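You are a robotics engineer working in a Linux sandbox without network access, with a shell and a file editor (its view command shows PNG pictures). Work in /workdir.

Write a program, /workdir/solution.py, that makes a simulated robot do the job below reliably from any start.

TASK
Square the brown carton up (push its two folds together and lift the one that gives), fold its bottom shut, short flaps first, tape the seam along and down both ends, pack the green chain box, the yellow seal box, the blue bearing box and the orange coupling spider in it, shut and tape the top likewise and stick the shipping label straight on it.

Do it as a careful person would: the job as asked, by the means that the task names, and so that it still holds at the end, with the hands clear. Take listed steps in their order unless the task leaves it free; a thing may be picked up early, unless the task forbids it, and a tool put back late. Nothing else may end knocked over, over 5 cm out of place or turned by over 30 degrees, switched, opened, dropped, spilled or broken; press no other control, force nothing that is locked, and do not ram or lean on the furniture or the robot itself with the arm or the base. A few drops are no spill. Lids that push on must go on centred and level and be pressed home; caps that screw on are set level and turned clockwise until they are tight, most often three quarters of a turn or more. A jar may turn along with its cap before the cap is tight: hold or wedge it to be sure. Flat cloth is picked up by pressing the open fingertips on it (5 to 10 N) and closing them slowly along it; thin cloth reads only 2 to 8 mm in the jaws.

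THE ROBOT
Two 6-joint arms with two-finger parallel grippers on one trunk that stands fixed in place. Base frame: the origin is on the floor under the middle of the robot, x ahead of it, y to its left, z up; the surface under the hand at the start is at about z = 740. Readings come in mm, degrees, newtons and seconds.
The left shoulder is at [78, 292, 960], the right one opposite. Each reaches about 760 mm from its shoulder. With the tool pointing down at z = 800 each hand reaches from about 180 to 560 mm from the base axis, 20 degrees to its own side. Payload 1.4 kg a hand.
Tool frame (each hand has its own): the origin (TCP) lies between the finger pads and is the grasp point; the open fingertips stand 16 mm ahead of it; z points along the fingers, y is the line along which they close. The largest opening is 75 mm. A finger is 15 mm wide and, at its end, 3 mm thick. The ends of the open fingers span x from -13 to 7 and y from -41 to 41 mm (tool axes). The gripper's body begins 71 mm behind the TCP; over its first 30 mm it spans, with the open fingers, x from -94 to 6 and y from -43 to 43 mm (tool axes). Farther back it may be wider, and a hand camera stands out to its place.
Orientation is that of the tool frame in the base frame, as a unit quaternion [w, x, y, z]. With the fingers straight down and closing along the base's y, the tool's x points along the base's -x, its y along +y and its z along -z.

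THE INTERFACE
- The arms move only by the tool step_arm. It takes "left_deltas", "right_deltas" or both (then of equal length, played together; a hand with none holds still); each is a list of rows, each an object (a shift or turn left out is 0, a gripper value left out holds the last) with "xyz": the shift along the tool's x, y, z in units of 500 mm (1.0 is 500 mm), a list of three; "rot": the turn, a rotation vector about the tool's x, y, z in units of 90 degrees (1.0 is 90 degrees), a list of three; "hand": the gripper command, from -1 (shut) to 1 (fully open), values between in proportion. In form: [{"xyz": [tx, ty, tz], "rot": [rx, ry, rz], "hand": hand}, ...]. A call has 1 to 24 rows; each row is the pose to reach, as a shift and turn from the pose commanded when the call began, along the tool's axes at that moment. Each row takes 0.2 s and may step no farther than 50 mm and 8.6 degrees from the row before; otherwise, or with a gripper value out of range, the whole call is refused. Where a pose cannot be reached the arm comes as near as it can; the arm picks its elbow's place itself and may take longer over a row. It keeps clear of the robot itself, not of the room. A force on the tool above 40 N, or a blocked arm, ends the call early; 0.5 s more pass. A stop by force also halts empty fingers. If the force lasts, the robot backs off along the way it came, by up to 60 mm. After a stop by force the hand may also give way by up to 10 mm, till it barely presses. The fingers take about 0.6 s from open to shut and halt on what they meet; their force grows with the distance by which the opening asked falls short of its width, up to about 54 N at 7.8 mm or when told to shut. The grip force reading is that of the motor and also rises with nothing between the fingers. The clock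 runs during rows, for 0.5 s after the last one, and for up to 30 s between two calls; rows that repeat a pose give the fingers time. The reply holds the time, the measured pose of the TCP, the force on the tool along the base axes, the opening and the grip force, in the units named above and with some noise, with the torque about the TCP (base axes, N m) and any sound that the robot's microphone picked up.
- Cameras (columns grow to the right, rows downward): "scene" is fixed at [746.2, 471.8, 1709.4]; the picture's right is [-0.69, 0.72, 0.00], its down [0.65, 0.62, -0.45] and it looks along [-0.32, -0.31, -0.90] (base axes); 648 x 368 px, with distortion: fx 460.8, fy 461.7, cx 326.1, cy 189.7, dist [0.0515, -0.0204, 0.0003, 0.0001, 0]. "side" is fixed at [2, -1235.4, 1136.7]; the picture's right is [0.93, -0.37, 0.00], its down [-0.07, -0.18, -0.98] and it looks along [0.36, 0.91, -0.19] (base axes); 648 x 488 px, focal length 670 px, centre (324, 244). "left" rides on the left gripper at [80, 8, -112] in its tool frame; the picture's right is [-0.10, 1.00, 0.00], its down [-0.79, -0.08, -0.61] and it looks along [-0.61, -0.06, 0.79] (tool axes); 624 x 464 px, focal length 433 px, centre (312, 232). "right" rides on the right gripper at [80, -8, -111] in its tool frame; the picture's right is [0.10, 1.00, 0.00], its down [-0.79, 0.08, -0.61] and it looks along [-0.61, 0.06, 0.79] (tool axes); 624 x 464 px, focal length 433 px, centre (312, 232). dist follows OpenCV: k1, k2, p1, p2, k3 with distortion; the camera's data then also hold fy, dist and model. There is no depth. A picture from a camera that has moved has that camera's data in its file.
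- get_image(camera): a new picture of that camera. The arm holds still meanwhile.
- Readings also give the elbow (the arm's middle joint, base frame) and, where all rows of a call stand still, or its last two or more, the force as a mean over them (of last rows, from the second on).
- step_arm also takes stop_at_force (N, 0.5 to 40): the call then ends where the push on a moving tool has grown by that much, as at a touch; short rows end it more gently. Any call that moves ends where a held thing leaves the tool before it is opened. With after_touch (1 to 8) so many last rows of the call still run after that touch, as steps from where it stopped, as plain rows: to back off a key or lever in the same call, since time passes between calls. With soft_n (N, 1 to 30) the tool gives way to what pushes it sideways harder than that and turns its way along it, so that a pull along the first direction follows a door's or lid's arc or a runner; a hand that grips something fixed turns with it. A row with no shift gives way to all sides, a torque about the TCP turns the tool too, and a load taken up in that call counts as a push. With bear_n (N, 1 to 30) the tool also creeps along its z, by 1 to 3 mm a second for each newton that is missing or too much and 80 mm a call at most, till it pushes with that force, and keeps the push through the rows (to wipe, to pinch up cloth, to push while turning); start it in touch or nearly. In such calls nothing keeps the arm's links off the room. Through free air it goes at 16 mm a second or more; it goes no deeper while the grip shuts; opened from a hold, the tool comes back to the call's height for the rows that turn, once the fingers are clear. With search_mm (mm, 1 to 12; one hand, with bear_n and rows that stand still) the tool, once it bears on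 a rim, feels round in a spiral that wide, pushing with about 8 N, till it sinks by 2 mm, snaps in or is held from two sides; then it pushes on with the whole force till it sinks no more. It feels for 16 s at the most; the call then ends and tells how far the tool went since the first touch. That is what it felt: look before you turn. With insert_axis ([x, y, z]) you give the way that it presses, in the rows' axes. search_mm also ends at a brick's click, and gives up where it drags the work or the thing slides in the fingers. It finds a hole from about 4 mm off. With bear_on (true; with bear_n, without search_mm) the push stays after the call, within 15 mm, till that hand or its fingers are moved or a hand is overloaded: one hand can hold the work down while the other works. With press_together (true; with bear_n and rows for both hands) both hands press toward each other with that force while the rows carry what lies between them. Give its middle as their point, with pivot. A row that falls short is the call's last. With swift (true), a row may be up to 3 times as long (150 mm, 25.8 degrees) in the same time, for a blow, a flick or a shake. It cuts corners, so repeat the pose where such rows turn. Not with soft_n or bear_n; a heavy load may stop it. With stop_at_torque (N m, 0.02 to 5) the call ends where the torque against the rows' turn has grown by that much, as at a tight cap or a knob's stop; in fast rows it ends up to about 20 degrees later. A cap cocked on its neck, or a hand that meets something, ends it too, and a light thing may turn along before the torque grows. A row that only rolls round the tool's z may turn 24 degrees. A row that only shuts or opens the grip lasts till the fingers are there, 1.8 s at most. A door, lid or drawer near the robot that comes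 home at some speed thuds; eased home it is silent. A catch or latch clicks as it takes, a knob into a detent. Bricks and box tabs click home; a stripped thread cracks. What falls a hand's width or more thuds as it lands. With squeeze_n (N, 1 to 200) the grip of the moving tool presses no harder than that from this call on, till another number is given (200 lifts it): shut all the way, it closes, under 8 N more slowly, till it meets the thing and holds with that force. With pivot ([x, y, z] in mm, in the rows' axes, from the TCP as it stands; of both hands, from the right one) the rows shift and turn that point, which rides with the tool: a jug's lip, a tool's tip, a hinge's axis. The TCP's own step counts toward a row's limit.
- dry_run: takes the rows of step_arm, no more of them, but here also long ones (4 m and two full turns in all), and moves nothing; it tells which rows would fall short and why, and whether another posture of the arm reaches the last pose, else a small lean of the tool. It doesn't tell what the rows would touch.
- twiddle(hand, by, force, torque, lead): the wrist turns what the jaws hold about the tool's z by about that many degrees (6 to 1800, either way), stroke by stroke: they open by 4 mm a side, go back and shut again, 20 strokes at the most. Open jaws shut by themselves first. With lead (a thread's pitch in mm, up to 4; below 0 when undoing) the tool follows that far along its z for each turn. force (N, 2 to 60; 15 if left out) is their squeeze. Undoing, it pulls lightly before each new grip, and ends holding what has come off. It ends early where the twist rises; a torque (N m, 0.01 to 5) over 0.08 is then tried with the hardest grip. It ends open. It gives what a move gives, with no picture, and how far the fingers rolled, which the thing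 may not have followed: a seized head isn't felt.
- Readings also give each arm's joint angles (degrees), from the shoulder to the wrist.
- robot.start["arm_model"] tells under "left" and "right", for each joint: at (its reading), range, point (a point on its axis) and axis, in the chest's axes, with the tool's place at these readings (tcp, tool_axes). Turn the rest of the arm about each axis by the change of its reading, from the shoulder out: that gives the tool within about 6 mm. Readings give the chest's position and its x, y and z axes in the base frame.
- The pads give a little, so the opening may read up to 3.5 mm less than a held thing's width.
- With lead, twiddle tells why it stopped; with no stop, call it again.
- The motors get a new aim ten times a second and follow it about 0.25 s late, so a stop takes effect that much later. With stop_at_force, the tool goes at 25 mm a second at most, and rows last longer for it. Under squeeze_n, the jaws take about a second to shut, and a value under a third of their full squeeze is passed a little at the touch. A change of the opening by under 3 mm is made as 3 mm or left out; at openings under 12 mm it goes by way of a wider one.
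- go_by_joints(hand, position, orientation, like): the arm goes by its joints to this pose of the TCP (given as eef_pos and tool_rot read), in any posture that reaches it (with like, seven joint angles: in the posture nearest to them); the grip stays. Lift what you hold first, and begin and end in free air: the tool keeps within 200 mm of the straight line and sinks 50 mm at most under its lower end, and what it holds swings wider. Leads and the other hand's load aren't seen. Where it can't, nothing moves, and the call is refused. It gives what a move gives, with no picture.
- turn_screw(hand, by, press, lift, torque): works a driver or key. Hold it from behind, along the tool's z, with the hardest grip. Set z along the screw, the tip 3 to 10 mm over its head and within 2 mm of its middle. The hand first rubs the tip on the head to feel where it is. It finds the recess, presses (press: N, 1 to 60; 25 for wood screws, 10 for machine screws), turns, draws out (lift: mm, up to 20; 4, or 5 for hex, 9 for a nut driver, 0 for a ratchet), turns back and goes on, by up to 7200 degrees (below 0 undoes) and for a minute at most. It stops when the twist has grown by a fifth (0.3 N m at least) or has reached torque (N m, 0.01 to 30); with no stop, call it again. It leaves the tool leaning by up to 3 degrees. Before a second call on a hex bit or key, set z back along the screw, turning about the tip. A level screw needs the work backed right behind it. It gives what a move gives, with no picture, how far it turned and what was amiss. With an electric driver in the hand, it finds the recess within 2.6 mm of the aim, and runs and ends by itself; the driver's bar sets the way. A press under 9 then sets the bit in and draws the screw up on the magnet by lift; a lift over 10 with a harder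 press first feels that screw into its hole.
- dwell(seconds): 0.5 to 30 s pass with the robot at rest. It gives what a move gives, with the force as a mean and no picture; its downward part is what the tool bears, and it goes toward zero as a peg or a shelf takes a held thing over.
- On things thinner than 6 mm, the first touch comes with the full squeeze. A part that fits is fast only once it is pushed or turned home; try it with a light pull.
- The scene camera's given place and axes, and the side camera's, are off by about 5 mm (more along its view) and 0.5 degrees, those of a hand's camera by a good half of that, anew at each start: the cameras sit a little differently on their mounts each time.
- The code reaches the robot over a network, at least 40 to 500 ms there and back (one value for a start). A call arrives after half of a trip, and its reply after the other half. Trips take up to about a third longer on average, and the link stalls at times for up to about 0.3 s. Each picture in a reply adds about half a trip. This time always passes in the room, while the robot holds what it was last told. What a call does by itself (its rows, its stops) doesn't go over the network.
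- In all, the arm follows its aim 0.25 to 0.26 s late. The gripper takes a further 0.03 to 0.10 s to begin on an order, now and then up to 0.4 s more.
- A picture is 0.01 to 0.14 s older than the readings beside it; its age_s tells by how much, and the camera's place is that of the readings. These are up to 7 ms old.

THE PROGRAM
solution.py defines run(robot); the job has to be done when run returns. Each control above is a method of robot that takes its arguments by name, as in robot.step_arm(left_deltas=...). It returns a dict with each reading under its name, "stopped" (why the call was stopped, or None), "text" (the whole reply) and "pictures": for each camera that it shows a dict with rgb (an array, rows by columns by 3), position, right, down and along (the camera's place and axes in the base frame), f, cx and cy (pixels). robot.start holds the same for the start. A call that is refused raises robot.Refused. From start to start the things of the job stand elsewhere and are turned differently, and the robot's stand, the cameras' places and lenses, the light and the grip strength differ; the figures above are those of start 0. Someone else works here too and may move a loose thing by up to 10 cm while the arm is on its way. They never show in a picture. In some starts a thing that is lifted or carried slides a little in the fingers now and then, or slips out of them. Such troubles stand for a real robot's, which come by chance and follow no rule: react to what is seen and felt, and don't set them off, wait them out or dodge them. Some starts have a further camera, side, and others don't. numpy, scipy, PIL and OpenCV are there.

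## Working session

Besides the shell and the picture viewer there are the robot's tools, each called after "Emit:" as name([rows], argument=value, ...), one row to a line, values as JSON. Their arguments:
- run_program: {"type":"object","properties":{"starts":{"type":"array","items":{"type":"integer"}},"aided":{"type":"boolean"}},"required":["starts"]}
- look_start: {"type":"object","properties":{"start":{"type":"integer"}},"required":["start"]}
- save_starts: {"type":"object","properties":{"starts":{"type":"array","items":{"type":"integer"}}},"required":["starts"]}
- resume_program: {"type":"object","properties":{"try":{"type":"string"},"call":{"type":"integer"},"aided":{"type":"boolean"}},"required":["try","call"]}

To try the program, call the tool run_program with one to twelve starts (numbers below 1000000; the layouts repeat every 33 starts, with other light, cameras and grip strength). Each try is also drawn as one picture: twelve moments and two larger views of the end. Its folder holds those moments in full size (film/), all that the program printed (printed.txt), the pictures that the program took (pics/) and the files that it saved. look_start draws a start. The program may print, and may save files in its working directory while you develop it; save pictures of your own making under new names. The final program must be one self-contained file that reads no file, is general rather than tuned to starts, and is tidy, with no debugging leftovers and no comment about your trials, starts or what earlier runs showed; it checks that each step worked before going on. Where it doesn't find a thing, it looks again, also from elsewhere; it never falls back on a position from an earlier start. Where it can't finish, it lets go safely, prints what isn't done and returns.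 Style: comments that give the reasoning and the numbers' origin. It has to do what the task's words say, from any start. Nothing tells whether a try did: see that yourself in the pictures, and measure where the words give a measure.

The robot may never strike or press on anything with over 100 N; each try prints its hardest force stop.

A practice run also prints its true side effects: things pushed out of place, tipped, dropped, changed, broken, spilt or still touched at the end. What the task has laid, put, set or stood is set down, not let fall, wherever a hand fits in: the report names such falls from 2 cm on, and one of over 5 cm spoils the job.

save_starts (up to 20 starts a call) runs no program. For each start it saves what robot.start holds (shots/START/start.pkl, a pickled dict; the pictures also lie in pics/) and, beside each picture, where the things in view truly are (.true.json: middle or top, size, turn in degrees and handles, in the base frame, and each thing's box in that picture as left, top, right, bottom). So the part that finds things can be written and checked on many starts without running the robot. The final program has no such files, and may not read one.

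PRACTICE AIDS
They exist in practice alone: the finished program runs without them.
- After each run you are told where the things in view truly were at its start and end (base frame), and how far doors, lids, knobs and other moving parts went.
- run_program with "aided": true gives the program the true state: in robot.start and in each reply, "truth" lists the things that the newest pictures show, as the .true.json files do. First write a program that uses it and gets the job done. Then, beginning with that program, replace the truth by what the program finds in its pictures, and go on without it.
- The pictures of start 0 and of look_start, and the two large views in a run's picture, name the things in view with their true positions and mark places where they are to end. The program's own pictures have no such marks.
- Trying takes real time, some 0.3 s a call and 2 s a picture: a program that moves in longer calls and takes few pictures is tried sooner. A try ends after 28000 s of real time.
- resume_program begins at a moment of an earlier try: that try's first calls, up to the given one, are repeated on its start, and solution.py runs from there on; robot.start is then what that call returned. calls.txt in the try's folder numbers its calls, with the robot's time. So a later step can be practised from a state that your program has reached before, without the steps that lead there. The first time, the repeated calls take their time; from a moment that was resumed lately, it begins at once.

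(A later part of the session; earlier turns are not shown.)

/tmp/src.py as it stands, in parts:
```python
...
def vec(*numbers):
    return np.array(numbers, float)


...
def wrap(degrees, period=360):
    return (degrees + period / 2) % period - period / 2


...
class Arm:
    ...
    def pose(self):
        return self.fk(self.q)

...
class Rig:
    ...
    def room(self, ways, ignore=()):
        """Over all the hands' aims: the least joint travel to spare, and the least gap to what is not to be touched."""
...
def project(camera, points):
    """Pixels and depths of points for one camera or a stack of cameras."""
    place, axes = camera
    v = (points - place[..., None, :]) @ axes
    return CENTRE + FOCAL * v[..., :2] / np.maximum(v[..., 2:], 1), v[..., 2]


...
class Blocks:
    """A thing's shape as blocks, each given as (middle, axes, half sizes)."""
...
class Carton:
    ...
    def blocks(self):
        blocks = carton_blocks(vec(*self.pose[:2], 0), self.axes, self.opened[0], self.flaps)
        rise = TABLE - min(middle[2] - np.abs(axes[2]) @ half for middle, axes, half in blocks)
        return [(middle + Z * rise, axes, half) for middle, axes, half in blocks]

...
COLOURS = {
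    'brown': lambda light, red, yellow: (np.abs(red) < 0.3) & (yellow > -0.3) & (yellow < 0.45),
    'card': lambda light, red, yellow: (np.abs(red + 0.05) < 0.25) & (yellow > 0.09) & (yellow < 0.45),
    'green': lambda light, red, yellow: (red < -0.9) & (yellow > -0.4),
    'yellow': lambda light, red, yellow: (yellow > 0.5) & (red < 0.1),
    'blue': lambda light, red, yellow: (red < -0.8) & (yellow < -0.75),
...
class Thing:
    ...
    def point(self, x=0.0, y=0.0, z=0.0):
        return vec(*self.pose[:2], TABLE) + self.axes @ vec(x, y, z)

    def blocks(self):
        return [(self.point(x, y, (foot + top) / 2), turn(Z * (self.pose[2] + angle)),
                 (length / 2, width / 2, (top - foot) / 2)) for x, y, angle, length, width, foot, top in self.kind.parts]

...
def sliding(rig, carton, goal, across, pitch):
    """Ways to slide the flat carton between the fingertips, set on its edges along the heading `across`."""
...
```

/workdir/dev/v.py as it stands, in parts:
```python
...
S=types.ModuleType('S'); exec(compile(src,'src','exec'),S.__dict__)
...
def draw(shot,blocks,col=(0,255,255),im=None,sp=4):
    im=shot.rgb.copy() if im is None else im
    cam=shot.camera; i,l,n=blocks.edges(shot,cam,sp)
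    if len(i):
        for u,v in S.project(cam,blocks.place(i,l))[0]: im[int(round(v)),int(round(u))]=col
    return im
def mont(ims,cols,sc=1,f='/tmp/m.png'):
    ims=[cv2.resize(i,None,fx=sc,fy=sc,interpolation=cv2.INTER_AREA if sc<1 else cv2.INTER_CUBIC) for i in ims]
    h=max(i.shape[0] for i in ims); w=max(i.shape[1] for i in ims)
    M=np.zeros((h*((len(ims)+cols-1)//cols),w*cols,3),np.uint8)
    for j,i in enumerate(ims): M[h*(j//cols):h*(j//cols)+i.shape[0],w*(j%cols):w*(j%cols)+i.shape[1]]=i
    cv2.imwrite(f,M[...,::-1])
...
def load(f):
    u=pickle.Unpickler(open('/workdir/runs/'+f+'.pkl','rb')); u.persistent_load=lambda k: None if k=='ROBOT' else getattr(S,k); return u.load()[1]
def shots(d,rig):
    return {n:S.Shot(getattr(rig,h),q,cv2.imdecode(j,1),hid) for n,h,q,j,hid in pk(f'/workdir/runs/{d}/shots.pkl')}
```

Emit:
run_program(starts=[17,24], aided=true)

```text
start 17: the program ran to its end; ended at 293 s after 167 calls; force stops 0; side effects: none; picture: runs/036_start17/film.png
truly, at the start (base frame, mm): brown carton middle [461.0, 97.0, 742.0], turned -66.0 degrees; green chain box middle [470.0, 394.0, 752.0], turned 174.0 degrees; brown carton inside top [421.0, 79.0, 818.0], turned -66.0 degrees; yellow seal box middle [598.0, 308.0, 755.0], turned -13.0 degrees; blue bearing box middle [627.0, 459.0, 750.0], turned -10.0 degrees; orange coupling spider middle [653.0, 94.0, 749.0], turned -169.0 degrees; shipping label middle [478.0, -413.0, 815.0], turned -58.0 degrees; brown carton back bottom flap middle [442.0, -76.0, 751.0], turned to 0.0 degrees (shut 90.0, open 0.0); brown carton front bottom flap middle [380.0, 61.0, 742.0], turned to 0.0 degrees (shut 90.0, open 0.0); brown carton left bottom flap middle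 [371.0, 90.0, 748.0], turned to 0.0 degrees (shut 90.0, open 0.0); brown carton right bottom flap middle [458.0, -102.0, 744.0], turned to -0.0 degrees (shut 90.0, open 0.0); brown carton back wall middle [523.0, -39.0, 751.0], turned to 178.0 degrees (shut 90.0, open 0.0); brown carton left wall middle [449.0, 125.0, 748.0], turned to 2.0 degrees (shut 90.0, open 0.0); red tape gun middle [506.0, -234.0, 769.0], turned -2.0 degrees; brown carton back top flap middle [604.0, -2.0, 751.0], turned to 0.0 degrees (shut 90.0, open 0.0); brown carton left top flap middle [526.0, 160.0, 748.0], turned to 0.0 degrees (shut 90.0, open 0.0)
truly, at the end (base frame, mm): brown carton middle [452.0, 143.0, 742.0], turned -90.0 degrees; green chain box middle [469.0, 421.0, 752.0], turned 136.0 degrees; brown carton inside top [407.0, 143.0, 818.0], turned -90.0 degrees; yellow seal box middle [542.0, 488.0, 755.0], turned 91.0 degrees; blue bearing box middle [627.0, 459.0, 750.0], turned -10.0 degrees; orange coupling spider middle [471.0, 506.0, 749.0], turned 121.0 degrees; shipping label middle [478.0, -413.0, 815.0], turned -58.0 degrees; brown carton left bottom flap middle [367.0, 173.0, 748.0], turned to 0.0 degrees (shut 90.0, open 0.0); brown carton front bottom flap middle [363.0, 143.0, 742.0], turned to 0.0 degrees (shut 90.0, open 0.0); brown carton back bottom flap middle [363.0, -7.0, 751.0], turned to 0.0 degrees (shut 90.0, open 0.0); brown carton left wall middle [451.0, 173.0, 748.0], turned to 2.0 degrees (shut 90.0, open 0.0); brown carton right bottom flap middle [367.0, -37.0, 744.0], turned to -0.0 degrees (shut 90.0, open 0.0); brown carton back wall middle [452.0, -7.0, 751.0], turned to 178.0 degrees (shut 90.0, open 0.0); brown carton left top flap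 middle [536.0, 173.0, 748.0], turned to 0.0 degrees (shut 90.0, open 0.0); brown carton front top flap middle [540.0, 143.0, 742.0], turned to 0.0 degrees (shut 90.0, open 0.0); brown carton back top flap middle [541.0, -7.0, 751.0], turned to 0.0 degrees (shut 90.0, open 0.0)
truly, parts that move: brown carton back bottom flap turns from 90 (shut) to 0 (open) degrees: 0 at the start, 0 to 0 on the way, 0 at the end; brown carton front bottom flap turns from 90 (shut) to 0 (open) degrees: 0 at the start, 0 to 0 on the way, 0 at the end; brown carton left bottom flap turns from 90 (shut) to 0 (open) degrees: 0 at the start, 0 to 0 on the way, 0 at the end; brown carton right bottom flap turns from 90 (shut) to 0 (open) degrees: -0 at the start, -0 to -0 on the way, -0 at the end; brown carton back wall turns from 90 (shut) to 0 (open) degrees: 178 at the start, 178 to 178 on the way, 178 at the end; brown carton left wall turns from 90 (shut) to 0 (open) degrees: 2 at the start, 2 to 2 on the way, 2 at the end; brown carton back top flap turns from 90 (shut) to 0 (open) degrees: 0 at the start, 0 to 0 on the way, 0 at the end; brown carton left top flap turns from 90 (shut) to 0 (open) degrees: 0 at the start, 0 to 0 on the way, 0 at the end

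start 24: the program ran to its end; ended at 246 s after 119 calls; force stops 0; side effects: none; picture: runs/036_start24/film.png
truly, at the start (base frame, mm): brown carton middle [451.0, 103.0, 742.0], turned 1.0 degrees; green chain box middle [467.0, 452.0, 752.0], turned -124.0 degrees; brown carton inside top [451.0, 58.0, 818.0], turned 1.0 degrees; yellow seal box middle [368.0, 556.0, 755.0], turned 92.0 degrees; blue bearing box middle [624.0, 274.0, 750.0], turned -42.0 degrees; orange coupling spider middle [334.0, 457.0, 749.0], turned -38.0 degrees; shipping label middle [584.0, -383.0, 815.0], turned -86.0 degrees; brown carton left bottom flap middle [422.0, 17.0, 748.0], turned to 0.0 degrees (shut 90.0, open 0.0); brown carton front bottom flap middle [452.0, 14.0, 742.0], turned to 0.0 degrees (shut 90.0, open 0.0); brown carton left top flap middle [420.0, 187.0, 748.0], turned to 0.0 degrees (shut 90.0, open 0.0); brown carton left wall middle [421.0, 102.0, 748.0], turned to 2.0 degrees (shut 90.0, open 0.0); brown carton front top flap middle [450.0, 191.0, 742.0], turned to 0.0 degrees (shut 90.0, open 0.0); red tape gun middle [493.0, -171.0, 769.0], turned 3.0 degrees; brown carton back top flap middle [600.0, 193.0, 751.0], turned to 0.0 degrees (shut 90.0, open 0.0); brown carton back bottom flap middle [602.0, 16.0, 751.0], turned to 0.0 degrees (shut 90.0, open 0.0); brown carton back wall middle [601.0, 104.0, 751.0], turned to 178.0 degrees (shut 90.0, open 0.0)
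truly, at the end (base frame, mm): brown carton middle [379.0, 115.0, 742.0], turned -43.0 degrees; green chain box middle [467.0, 452.0, 752.0], turned -124.0 degrees; brown carton inside top [348.0, 82.0, 818.0], turned -43.0 degrees; yellow seal box middle [368.0, 556.0, 755.0], turned 92.0 degrees; blue bearing box middle [591.0, 402.0, 750.0], turned 30.0 degrees; orange coupling spider middle [334.0, 457.0, 749.0], turned -38.0 degrees; shipping label middle [584.0, -383.0, 815.0], turned -86.0 degrees; brown carton left bottom flap middle [299.0, 73.0, 748.0], turned to 0.0 degrees (shut 90.0, open 0.0); brown carton front bottom flap middle [318.0, 50.0, 742.0], turned to 0.1 degrees (shut 90.0, open 0.0); brown carton left wall middle [357.0, 135.0, 748.0], turned to 2.0 degrees (shut 90.0, open 0.0); brown carton left top flap middle [414.0, 198.0, 748.0], turned to 0.0 degrees (shut 90.0, open 0.0); brown carton front top flap middle [439.0, 180.0, 742.0], turned to 0.1 degrees (shut 90.0, open 0.0); brown carton back bottom flap middle [428.0, -52.0, 751.0], turned to 0.1 degrees (shut 90.0, open 0.0); brown carton right bottom flap middle [453.0, -70.0, 744.0], turned to -0.0 degrees (shut 90.0, open 0.0); brown carton back top flap middle [549.0, 78.0, 751.0], turned to 0.4 degrees (shut 90.0, open 0.0); brown carton back wall middle [489.0, 13.0, 751.0], turned to 178.0 degrees (shut 90.0, open 0.0)
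truly, parts that move: brown carton left bottom flap turns from 90 (shut) to 0 (open) degrees: 0 at the start, 0 to 0 on the way, 0 at the end; brown carton front bottom flap turns from 90 (shut) to 0 (open) degrees: 0 at the start, 0 to 0.1 on the way, 0.1 at the end; brown carton left top flap turns from 90 (shut) to 0 (open) degrees: 0 at the start, 0 to 0 on the way, 0 at the end; brown carton left wall turns from 90 (shut) to 0 (open) degrees: 2 at the start, 2 to 2.3 on the way, 2 at the end; brown carton front top flap turns from 90 (shut) to 0 (open) degrees: 0 at the start, 0 to 0.1 on the way, 0.1 at the end; brown carton back top flap turns from 90 (shut) to 0 (open) degrees: 0 at the start, 0 to 0.5 on the way, 0.4 at the end; brown carton back bottom flap turns from 90 (shut) to 0 (open) degrees: 0 at the start, 0 to 0.5 on the way, 0.1 at the end; brown carton back wall turns from 90 (shut) to 0 (open) degrees: 178 at the start, 177.7 to 178 on the way, 178 at the end
```

```bash
cd /workdir && cat runs/036_start17/log.txt runs/036_start24/log.txt | cut -c1-200; grep -n "slide_flat" runs/036_start24/trace.txt | tail -22 | cut -c1-170
```

```text
MARK survey 55 t=103 real=90
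{'front': np.float64(315.0), 'right': np.float64(-565.0), 'left': np.float64(670.0), 'spot': array([435.,  20., 740.])} [('tape ', array([ 525., -230.,    0.])), ('label', array([ 460., -420.,   36.])
   sight 57 tape g True 0.73 [ 525.1 -232.9   -3.2] ([506, -234, 769], -2.0)
   pick 63 tape g True g22
   put 70 [ 640. -420.  -70.]
   sight 73 green  True 0.82 [460.1 391.1  -6.6] ([470, 394, 752], 174.0)
   pick 79 green  True g50
   put 84 [460. 420. -45.]
   sight 86 yellow True 0.63 [587.3 302.4 -14. ] ([598, 308, 755], -13.0)
   pick 93 yellow True g47
   put 100 [535. 480.  90.]
   sight 102 orange False 0.44 [615.  80. -30.] ([653, 94, 749], -169.0)
   sight 104 orange True 0.67 [641.1  82.7 -49.1] ([653, 94, 749], -169.0)
   pick 104 orange False g74
   sight 106 orange True 0.45 [ 626.1   81.6 -109.3] ([653, 94, 749], -169.0)
   pick 113 orange False g74
   sight 115 orange True 0.68 [ 652.1   87.1 -107.9] ([667, 96, 749], -168.0)
   pick 115 orange False g74
   sight 117 orange True 0.70 [647.8  86.7 -49.6] ([667, 96, 749], -168.0)
   pick 123 orange True g52
   put 128 [ 460.  510. -120.]
MARK clear_the_way 129 t=225 real=205
   watch 134 0.93 [478.2  22.8 -66.4] op[2.]  | 
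   watch 153 0.92 [460.5  71.8 -85.6] op[2.]  | 
   watch 166 0.93 [438.3  61.5 -90.6] op[2.]  | 
MARK slide_flat 167 t=293 real=258
MARK survey 56 t=118 real=97
{'front': np.float64(275.0), 'right': np.float64(-560.0), 'left': np.float64(655.0), 'spot': array([430.,  20., 740.])} [('tape ', array([ 520., -160.,    6.])), ('label', array([ 580., -385.,    6.])
   sight 58 tape g True 0.78 [ 522.3 -160.3    2.4] ([493, -171, 769], 3.0)
   pick 63 tape g True g22
   put 69 [ 390. -330.   50.]
   sight 72 blue b True 0.67 [615.6 275.2 -41.5] ([624, 274, 750], -42.0)
   pick 77 blue b True g55
   put 82 [585. 405.  30.]
MARK clear_the_way 83 t=170 real=147
   watch 87 0.95 [519.2 104.7   0.8] op[2.]  | 
   watch 102 0.90 [429.8  60.5   0.1] op[2.]  | 
   watch 118 0.94 [426.9  65.2 -42.7] op[2.]  | 
Traceback (most recent call last):
  File "solution.py", line 1438, in run
    main(rig)
    ~~~~^^^^^
  File "solution.py", line 1449, in main
    steps(rig,clear_the_way,slide_flat)
    ~~~~~^^^^^^^^^^^^^^^^^^^^^^^^^^^^^^
  File "solution.py", line 1445, in steps
    f(rig,*rig.things[-1:]); mark(rig,f.__name__)
    ~^^^^^^^^^^^^^^^^^^^^^^
  File "solution.py", line 1367, in slide_flat
    ways = best_ways(rig, carton, [sliding(rig, carton, goal, across, pitch) for pitch in (0, 12, 24, 36)])
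  File "solution.py", line 1288, in best_ways
    raise Trouble('there is no room to work on the carton')
<run_path>.Trouble: there is no room to work on the carton

MARK crash 119 t=246 real=211
65:93 192 main/steps/slide_flat/move L[521 246 761] F[-3  0  1] g0 R[525 -34 764] F[-2 -2  1] g0  
66:94 193 main/steps/slide_flat/settle/move L[522 248 760] F[ 2  0 -1] g0 R[525 -36 762] F[3 2 0] g0  
67:95 194 main/steps/slide_flat/settle/move L[522 248 761] F[ 1  1 -1] g0 R[524 -35 763] F[ 3  0 -1] g0  
68:96 196 main/steps/slide_flat/move L[522 234 762] F[2 4 0] g0 R[526 -19 768] F[-4 -6  0] g0  
69:97 200 main/steps/slide_flat/move L[434 189 764] F[ 2  4 -1] g0 R[434 -65 765] F[ 2 -2 -1] g0  
70:98 202 main/steps/slide_flat/move L[434 210 832] F[ 0 -1 -1] g0 R[437 -87 831] F[ 0  0 -1] g0  
71:99 206 main/steps/slide_flat/watch/look/go L[435 191 861] F[ 1  1 -1] g75 R[437 -87 831] F[ 0  1 -1] g0  
72:101 211 main/steps/slide_flat/watch/look/go L[435 191 861] F[-1  0  0] g75 R[ 440 -102  898] F[ 1  0 -1] g75  
73:103 216 main/steps/slide_flat/bring/go L[435 191 861] F[-2  0  0] g75 R[429 -82 814] F[ 1  1 -2] g0  
74:104 221 main/steps/slide_flat/bring/go L[431 205 814] F[ 2  0 -1] g0 R[429 -82 814] F[ 2  1 -1] g0  
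75:105 223 main/steps/slide_flat/move L[432 205 777] F[0 0 1] g0 R[430 -82 779] F[ 0 -1  1] g0  
76:106 224 main/steps/slide_flat/settle/move L[432 205 777] F[0 0 1] g0 R[429 -83 776] F[1 0 0] g0  
77:107 225 main/steps/slide_flat/settle/move L[432 205 777] F[0 1 1] g0 R[431 -83 776] F[-2  0  1] g0  
78:108 226 main/steps/slide_flat/settle/move L[432 205 777] F[0 0 1] g0 R[431 -82 777] F[-1  0  0] g0  
79:109 228 main/steps/slide_flat/move L[431 203 767] F[0 1 2] g0 R[430 -79 768] F[ 0 -1  1] g0  
80:110 229 main/steps/slide_flat/settle/move L[432 203 766] F[0 0 1] g0 R[430 -80 766] F[-1  0  1] g0  
81:111 230 main/steps/slide_flat/settle/move L[432 203 766] F[-1  0  1] g0 R[431 -80 766] F[0 0 1] g0  
82:112 232 main/steps/slide_flat/move L[431 189 766] F[-2  4  0] g0 R[433 -66 768] F[ 1 -4  2] g0  
83:113 235 main/steps/slide_flat/move L[524 156 761] F[-2  3  1] g0 R[338 -23 770] F[-2 -3  0] g0  
84:114 238 main/steps/slide_flat/move L[540 168 829] F[2 1 0] g0 R[323 -36 836] F[-2 -1 -2] g0  
85:115 241 main/steps/slide_flat/watch/look/go L[ 431  170 1012] F[ 2 -1  0] g75 R[323 -36 837] F[0 1 0] g0  
86:117 244 main/steps/slide_flat/watch/look/go L[ 431  170 1012] F[ 2 -1  1] g75 R[256  21 955] F[ 1  2 -1] g74  
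```

```bash
cd /workdir/dev && cat > d7.py <<'E'
from v import *
globals().update({k:v for k,v in S.__dict__.items() if not k.startswith('__')})
rig=load('036_start24/crash'); c=rig.things[-1]; goal=vec(430,60,-90)
print(c.pose)
for across in (90+wrap(c.pose[2]-23.5,90)+23.5,):
  for p in (0,12,24,36):
    w=sliding(rig,c,goal,across,p); print(across,p,[np.round(rig.room({a:w[a]},[c])) for a in w],np.round(rig.room(w,[c])))
rig=load('036_start17/clear_the_way'); sh=shots('036_start17',rig); t=rig.things[5]; ims=[]
for n,p in ((102,(641,84,-49)),(104,(641,84,-49)),(106,(641,84,-49)),(115,(652,87,-48)),(117,(652,87,-48))):
    t.pose[:]=p; im=draw(sh[n],Blocks(t.blocks()),sp=2); u,v=project(sh[n].camera,t.point()[None])[0][0].astype(int)
    u=np.clip(u,90,530); v=np.clip(v,90,370); ims.append(im[v-90:v+90,u-90:u+90]); m=np.uint8(COLOURS['orange'](*np.moveaxis(sh[n].hues,-1,0)))*255; ims.append(np.dstack([m]*3)[v-90:v+90,u-90:u+90])
mont(ims[::2]+ims[1::2],5,1.6)
E
python3 d7.py
```

```text
[426.9  65.2 -42.7]
137.32317213786263 0 [array([18., 27.]), array([-113., -113.])] [-113. -113.]
137.32317213786263 12 [array([12., 17.]), array([-70., -70.])] [-70. -70.]
137.32317213786263 24 [array([8., 5.]), array([-26., -26.])] [-26. -26.]
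137.32317213786263 36 [array([ 6., -4.]), array([18., 25.])] [ 6. -4.]
```

View /tmp/m.png

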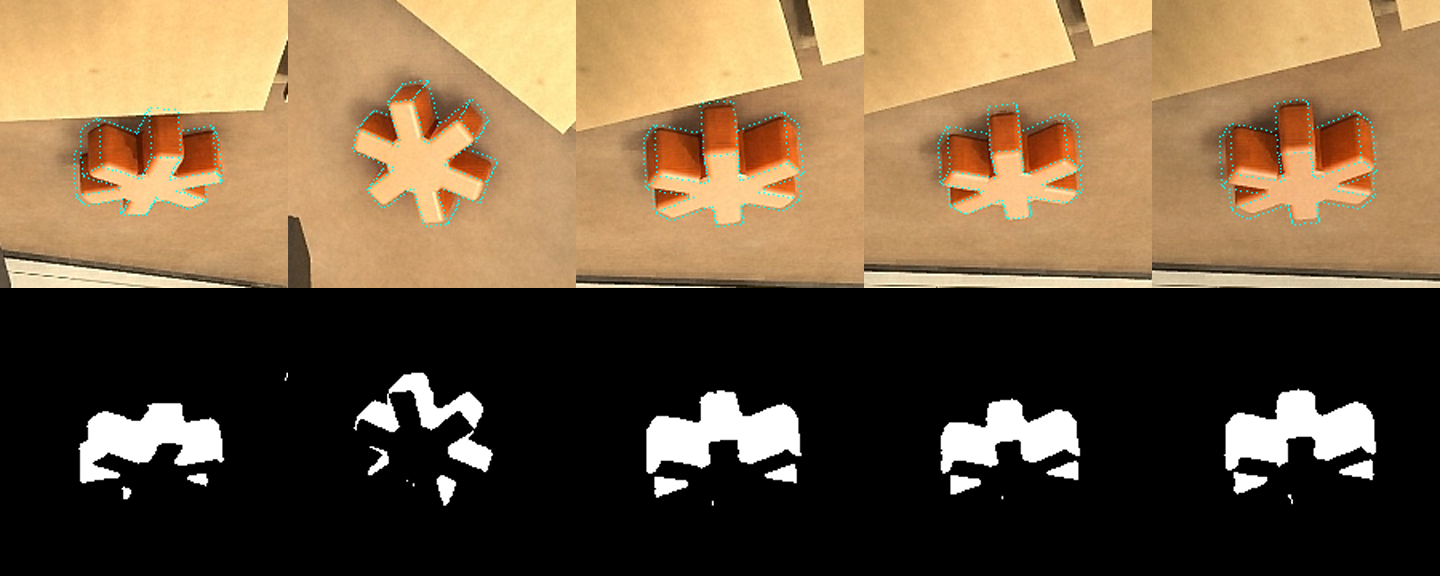

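```bash
cd /workdir && ls && wc -l src/*.py
```

```text
__pycache__
dev
pics
runs
shots
solution.py
src
start0
   86 src/a_base.py
  127 src/b_arm.py
  215 src/c_rig.py
  292 src/d_eyes.py
  187 src/e_things.py
  165 src/f_survey.py
  193 src/g_handle.py
  113 src/h_carton.py
   67 src/z_dev.py
 1445 total
```

```bash
cd /workdir && cat src/a_base.py src/b_arm.py
```

```text
"""Erect a flat carton, tape its bottom, pack it, tape its top and label it.

Lengths are in mm, angles in degrees, forces in N, all in the robot's base frame.
"""
import math

import cv2
import numpy as np
from scipy.optimize import least_squares
from scipy.spatial.transform import Rotation

X, Y, Z = np.eye(3)
TABLE = 740.0


class Trouble(Exception):
    """A step did not work and could not be made to."""


class Slipped(Trouble):
    """A held thing has left the fingers."""


# ------------------------------------------------------------------ geometry

def vec(*numbers):
    return np.array(numbers, float)


def unit(v):
    v = np.asarray(v, float)
    return v / np.linalg.norm(v, axis=-1, keepdims=True)


def norm(v):
    return np.linalg.norm(v, axis=-1)


def sin(degrees):
    return np.sin(np.radians(degrees))


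def cos(degrees):
    return np.cos(np.radians(degrees))


def wrap(degrees, period=360):
    return (degrees + period / 2) % period - period / 2


def heading(degrees):
    return vec(cos(degrees), sin(degrees), 0)


def bearing(v):
    return math.degrees(math.atan2(v[1], v[0]))


def turn(rotvec):
    """Matrix of a rotation vector given in degrees."""
    return Rotation.from_rotvec(np.radians(rotvec)).as_matrix()


def rotvec(R):
    return np.degrees(Rotation.from_matrix(R).as_rotvec())


def frame(z, x=None, y=None):
    """Axes (as columns) with this z and with x or y as near to the given one as can be."""
    z = unit(z)
    if x is None:
        x = np.cross(y, z)
    x = unit(x - z * (x @ z))
    return np.column_stack([x, np.cross(z, x), z])


class Box:
    """An obstacle: middle, half sizes and axes."""

    def __init__(self, middle, half, axes=np.eye(3)):
        self.middle, self.half, self.axes = vec(*middle), vec(*half), axes

    def distance(self, points):
        d = np.abs((points - self.middle) @ self.axes) - self.half
        return norm(np.maximum(d, 0)) + np.minimum(d.max(-1), 0)


# ---------------------------------------------------------------------- arms

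# Link lengths and joint ranges as robot.start["arm_model"] gives them (its third joint is fixed).
UPPER_ARM, FOREARM, FOREARM_BEND = 264.0, math.hypot(245, 60), math.degrees(math.atan2(60, 245))
RANGE = vec([-148, 173], [-88, 118], [2, 175], [-88, 88], [2, 178], [-118, 118])
JOINTS = [0, 1, 3, 4, 5, 6]
# N m per radian that each joint gives way, from the lag of the readings under known loads.
STIFFNESS = vec(270, 220, 220, 12.3, 12.3, 11)
FINGERTIP = vec(1, 0, 16)


def hand_balls(opening):
    """Balls (x, y, z, radius; tool frame) that cover the fingers, the gripper's body and its camera."""
    w = opening / 2
    fingers = [(x, side * (w + y), z, r) for side in (-1, 1)
               for x, y, z, r in ((0, 2, 8, 8), (-8, 5, -14, 16), (-22, 8, -42, 26), (-62, 8, -54, 24))]
    return vec(*fingers, (-22, 0, -88, 40), (-66, 0, -88, 40), (-44, 0, -135, 33),
               (20, 0, -124, 13), (48, 0, -120, 13), (82, 0, -114, 24))


# Among an arm's balls (12 of the links, then those of the hand, then the load's): the hand without its fingertips.
HAND_BODY = np.r_[14:16, 18:26]


class Arm:
    """One arm's kinematics and state. Postures and poses are the true ones, not the readings: the arm's joints
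    are off by `offset`, its base is shifted and tilted by `seat`, and its camera by `mount`."""

    def __init__(self, name):
        self.name = name
        self.side = 1 if name == 'left' else -1
        self.base = vec(60, 300 * self.side, 960)
        self.offset, self.seat, self.mount, self.trim = np.zeros((4, 6))
        self.held, self.load = None, np.zeros((0, 4))
        self.reading = self.aim = self.force = None
        self.opening = 75.0
        self.bench_tone = vec(4.8, 0.55, 0.58)

    @property
    def q(self):
        return self.reading + self.offset

    @property
    def pose(self):
        return self.fk(self.q)

    @property
    def tip(self):
        p, R = self.pose
        return p + R @ FINGERTIP

    def fk(self, q):
        p, R = self.chain(q)
        tilt = turn(self.seat[3:])
        return self.base + self.seat[:3] + (p - self.base) @ tilt.T, tilt @ R

    def chain(self, q, links=False):
        """TCP and tool axes as the robot reckons them; with links, also balls that cover the arm."""
        q = np.moveaxis(np.asarray(q, float), -1, 0)[..., None]
        azimuth, yaw, roll = -self.side * q[0], -self.side * (90 - q[4]), -self.side * q[5]
        out, across = cos(azimuth) * X + sin(azimuth) * Y, cos(azimuth) * Y - sin(azimuth) * X

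        def lean(angle):
            return sin(angle) * out + cos(angle) * Z

        shoulder = self.base + 20 * out
        elbow = shoulder + UPPER_ARM * lean(q[1])
        pitch_joint = elbow + FOREARM * lean(q[1] + q[2] - FOREARM_BEND)
        ahead, under = lean(q[1] + q[2] + q[3]), lean(q[1] + q[2] + q[3] + 90)
        wrist = pitch_joint + 74 * ahead
        z = cos(yaw) * ahead + sin(yaw) * across
        x = cos(roll) * under + sin(roll) * np.cross(z, under)
        p, R = wrist + 166.3 * z + 44 * x, np.stack([x, np.cross(z, x), z], -1)
        if not links:
            return p, R
        knee = elbow + 60 * lean(q[1] + q[2] - 90)
        balls = [shoulder + (elbow - shoulder) * t for t in (0, .25, .5, .75, 1)]
        balls += [knee + (pitch_joint - knee) * t for t in (0, .25, .5, .75, 1)] + [wrist, wrist - 45 * under]
        return p, R, np.stack(balls, -2)

    def ik(self, p, R):
        """Posture for a pose, and how many degrees it has to spare (below 0: out of reach)."""
        tilt = turn(self.seat[3:])
        x, y, z = np.moveaxis(tilt.T @ R, -1, 0)
        w = (p - self.base - self.seat[:3]) @ tilt - 166.3 * z - 44 * x
        azimuth = np.arctan2(w[..., 1], w[..., 0])
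        c, s = np.cos(azimuth), np.sin(azimuth)
        yaw = np.arcsin(np.clip(z[..., 1] * c - z[..., 0] * s, -1, 1))
        dip = np.arctan2(-z[..., 2], z[..., 0] * c + z[..., 1] * s)
        under = -np.stack([c * np.sin(dip), s * np.sin(dip), np.cos(dip)], -1)
        roll = np.arctan2(-(under * y).sum(-1), (under * x).sum(-1))
        a, b = norm(w[..., :2]) - 20 - 74 * np.cos(dip), w[..., 2] + 74 * np.sin(dip)
        span = np.hypot(a, b)
        bend = np.arccos(np.clip((span ** 2 - UPPER_ARM ** 2 - FOREARM ** 2) / (2 * UPPER_ARM * FOREARM), -1, 1))
        lift = np.arctan2(a, b) - np.arctan2(FOREARM * np.sin(bend), UPPER_ARM + FOREARM * np.cos(bend))
        elbow = bend + math.radians(FOREARM_BEND)
        q = np.degrees(np.stack([-self.side * azimuth, lift, elbow, dip - lift - elbow + np.pi / 2,
                                 np.pi / 2 + self.side * yaw, -self.side * roll], -1))
        spare = np.minimum(q - RANGE[:, 0], RANGE[:, 1] - q).min(-1)
        return q, np.minimum(spare, UPPER_ARM + FOREARM - span)

    def give(self, q, point, force):
        """How far the joints give way when the hand pushes with this force at this point."""
        p, R = self.fk(q + np.vstack([np.zeros(6), np.eye(6) * 0.01]))
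        moved = p + R @ (R[0].T @ (point - p[0]))
        lever = (moved[1:] - moved[0]) / math.radians(0.01) / 1000
        return np.degrees(lever @ force / STIFFNESS)

    def balls(self, q, opening=None):
        """Centres and radii of balls that cover the arm, the hand and what it holds."""
        p, R = self.fk(q)
        links = self.chain(q, links=True)[2]
        hand = np.vstack([hand_balls(self.opening if opening is None else opening), self.load])
        centres = p[..., None, :] + hand[:, :3] @ np.swapaxes(R, -1, -2)
        return np.concatenate([links, centres], -2), np.r_[[42] * 5, [38] * 5, 35, 35, hand[:, 3]]

    def camera(self, q, mount=None):
        """Place and axes (right, down, along) of the hand's camera."""
        mount = self.mount if mount is None else mount
        p, R = self.fk(q)
        axes = frame(vec(-.607, -.061 * self.side, .792), x=vec(-.1 * self.side, .995, 0))
        # The mount's turn is taken about the fingertips, so that it leaves their place in the picture alone.
        twist = turn(mount[3:])
        place = FINGERTIP + twist @ (vec(80, 8 * self.side, -111.5) + mount[:3] - FINGERTIP)
        return p + R @ place, R @ twist @ axes
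```

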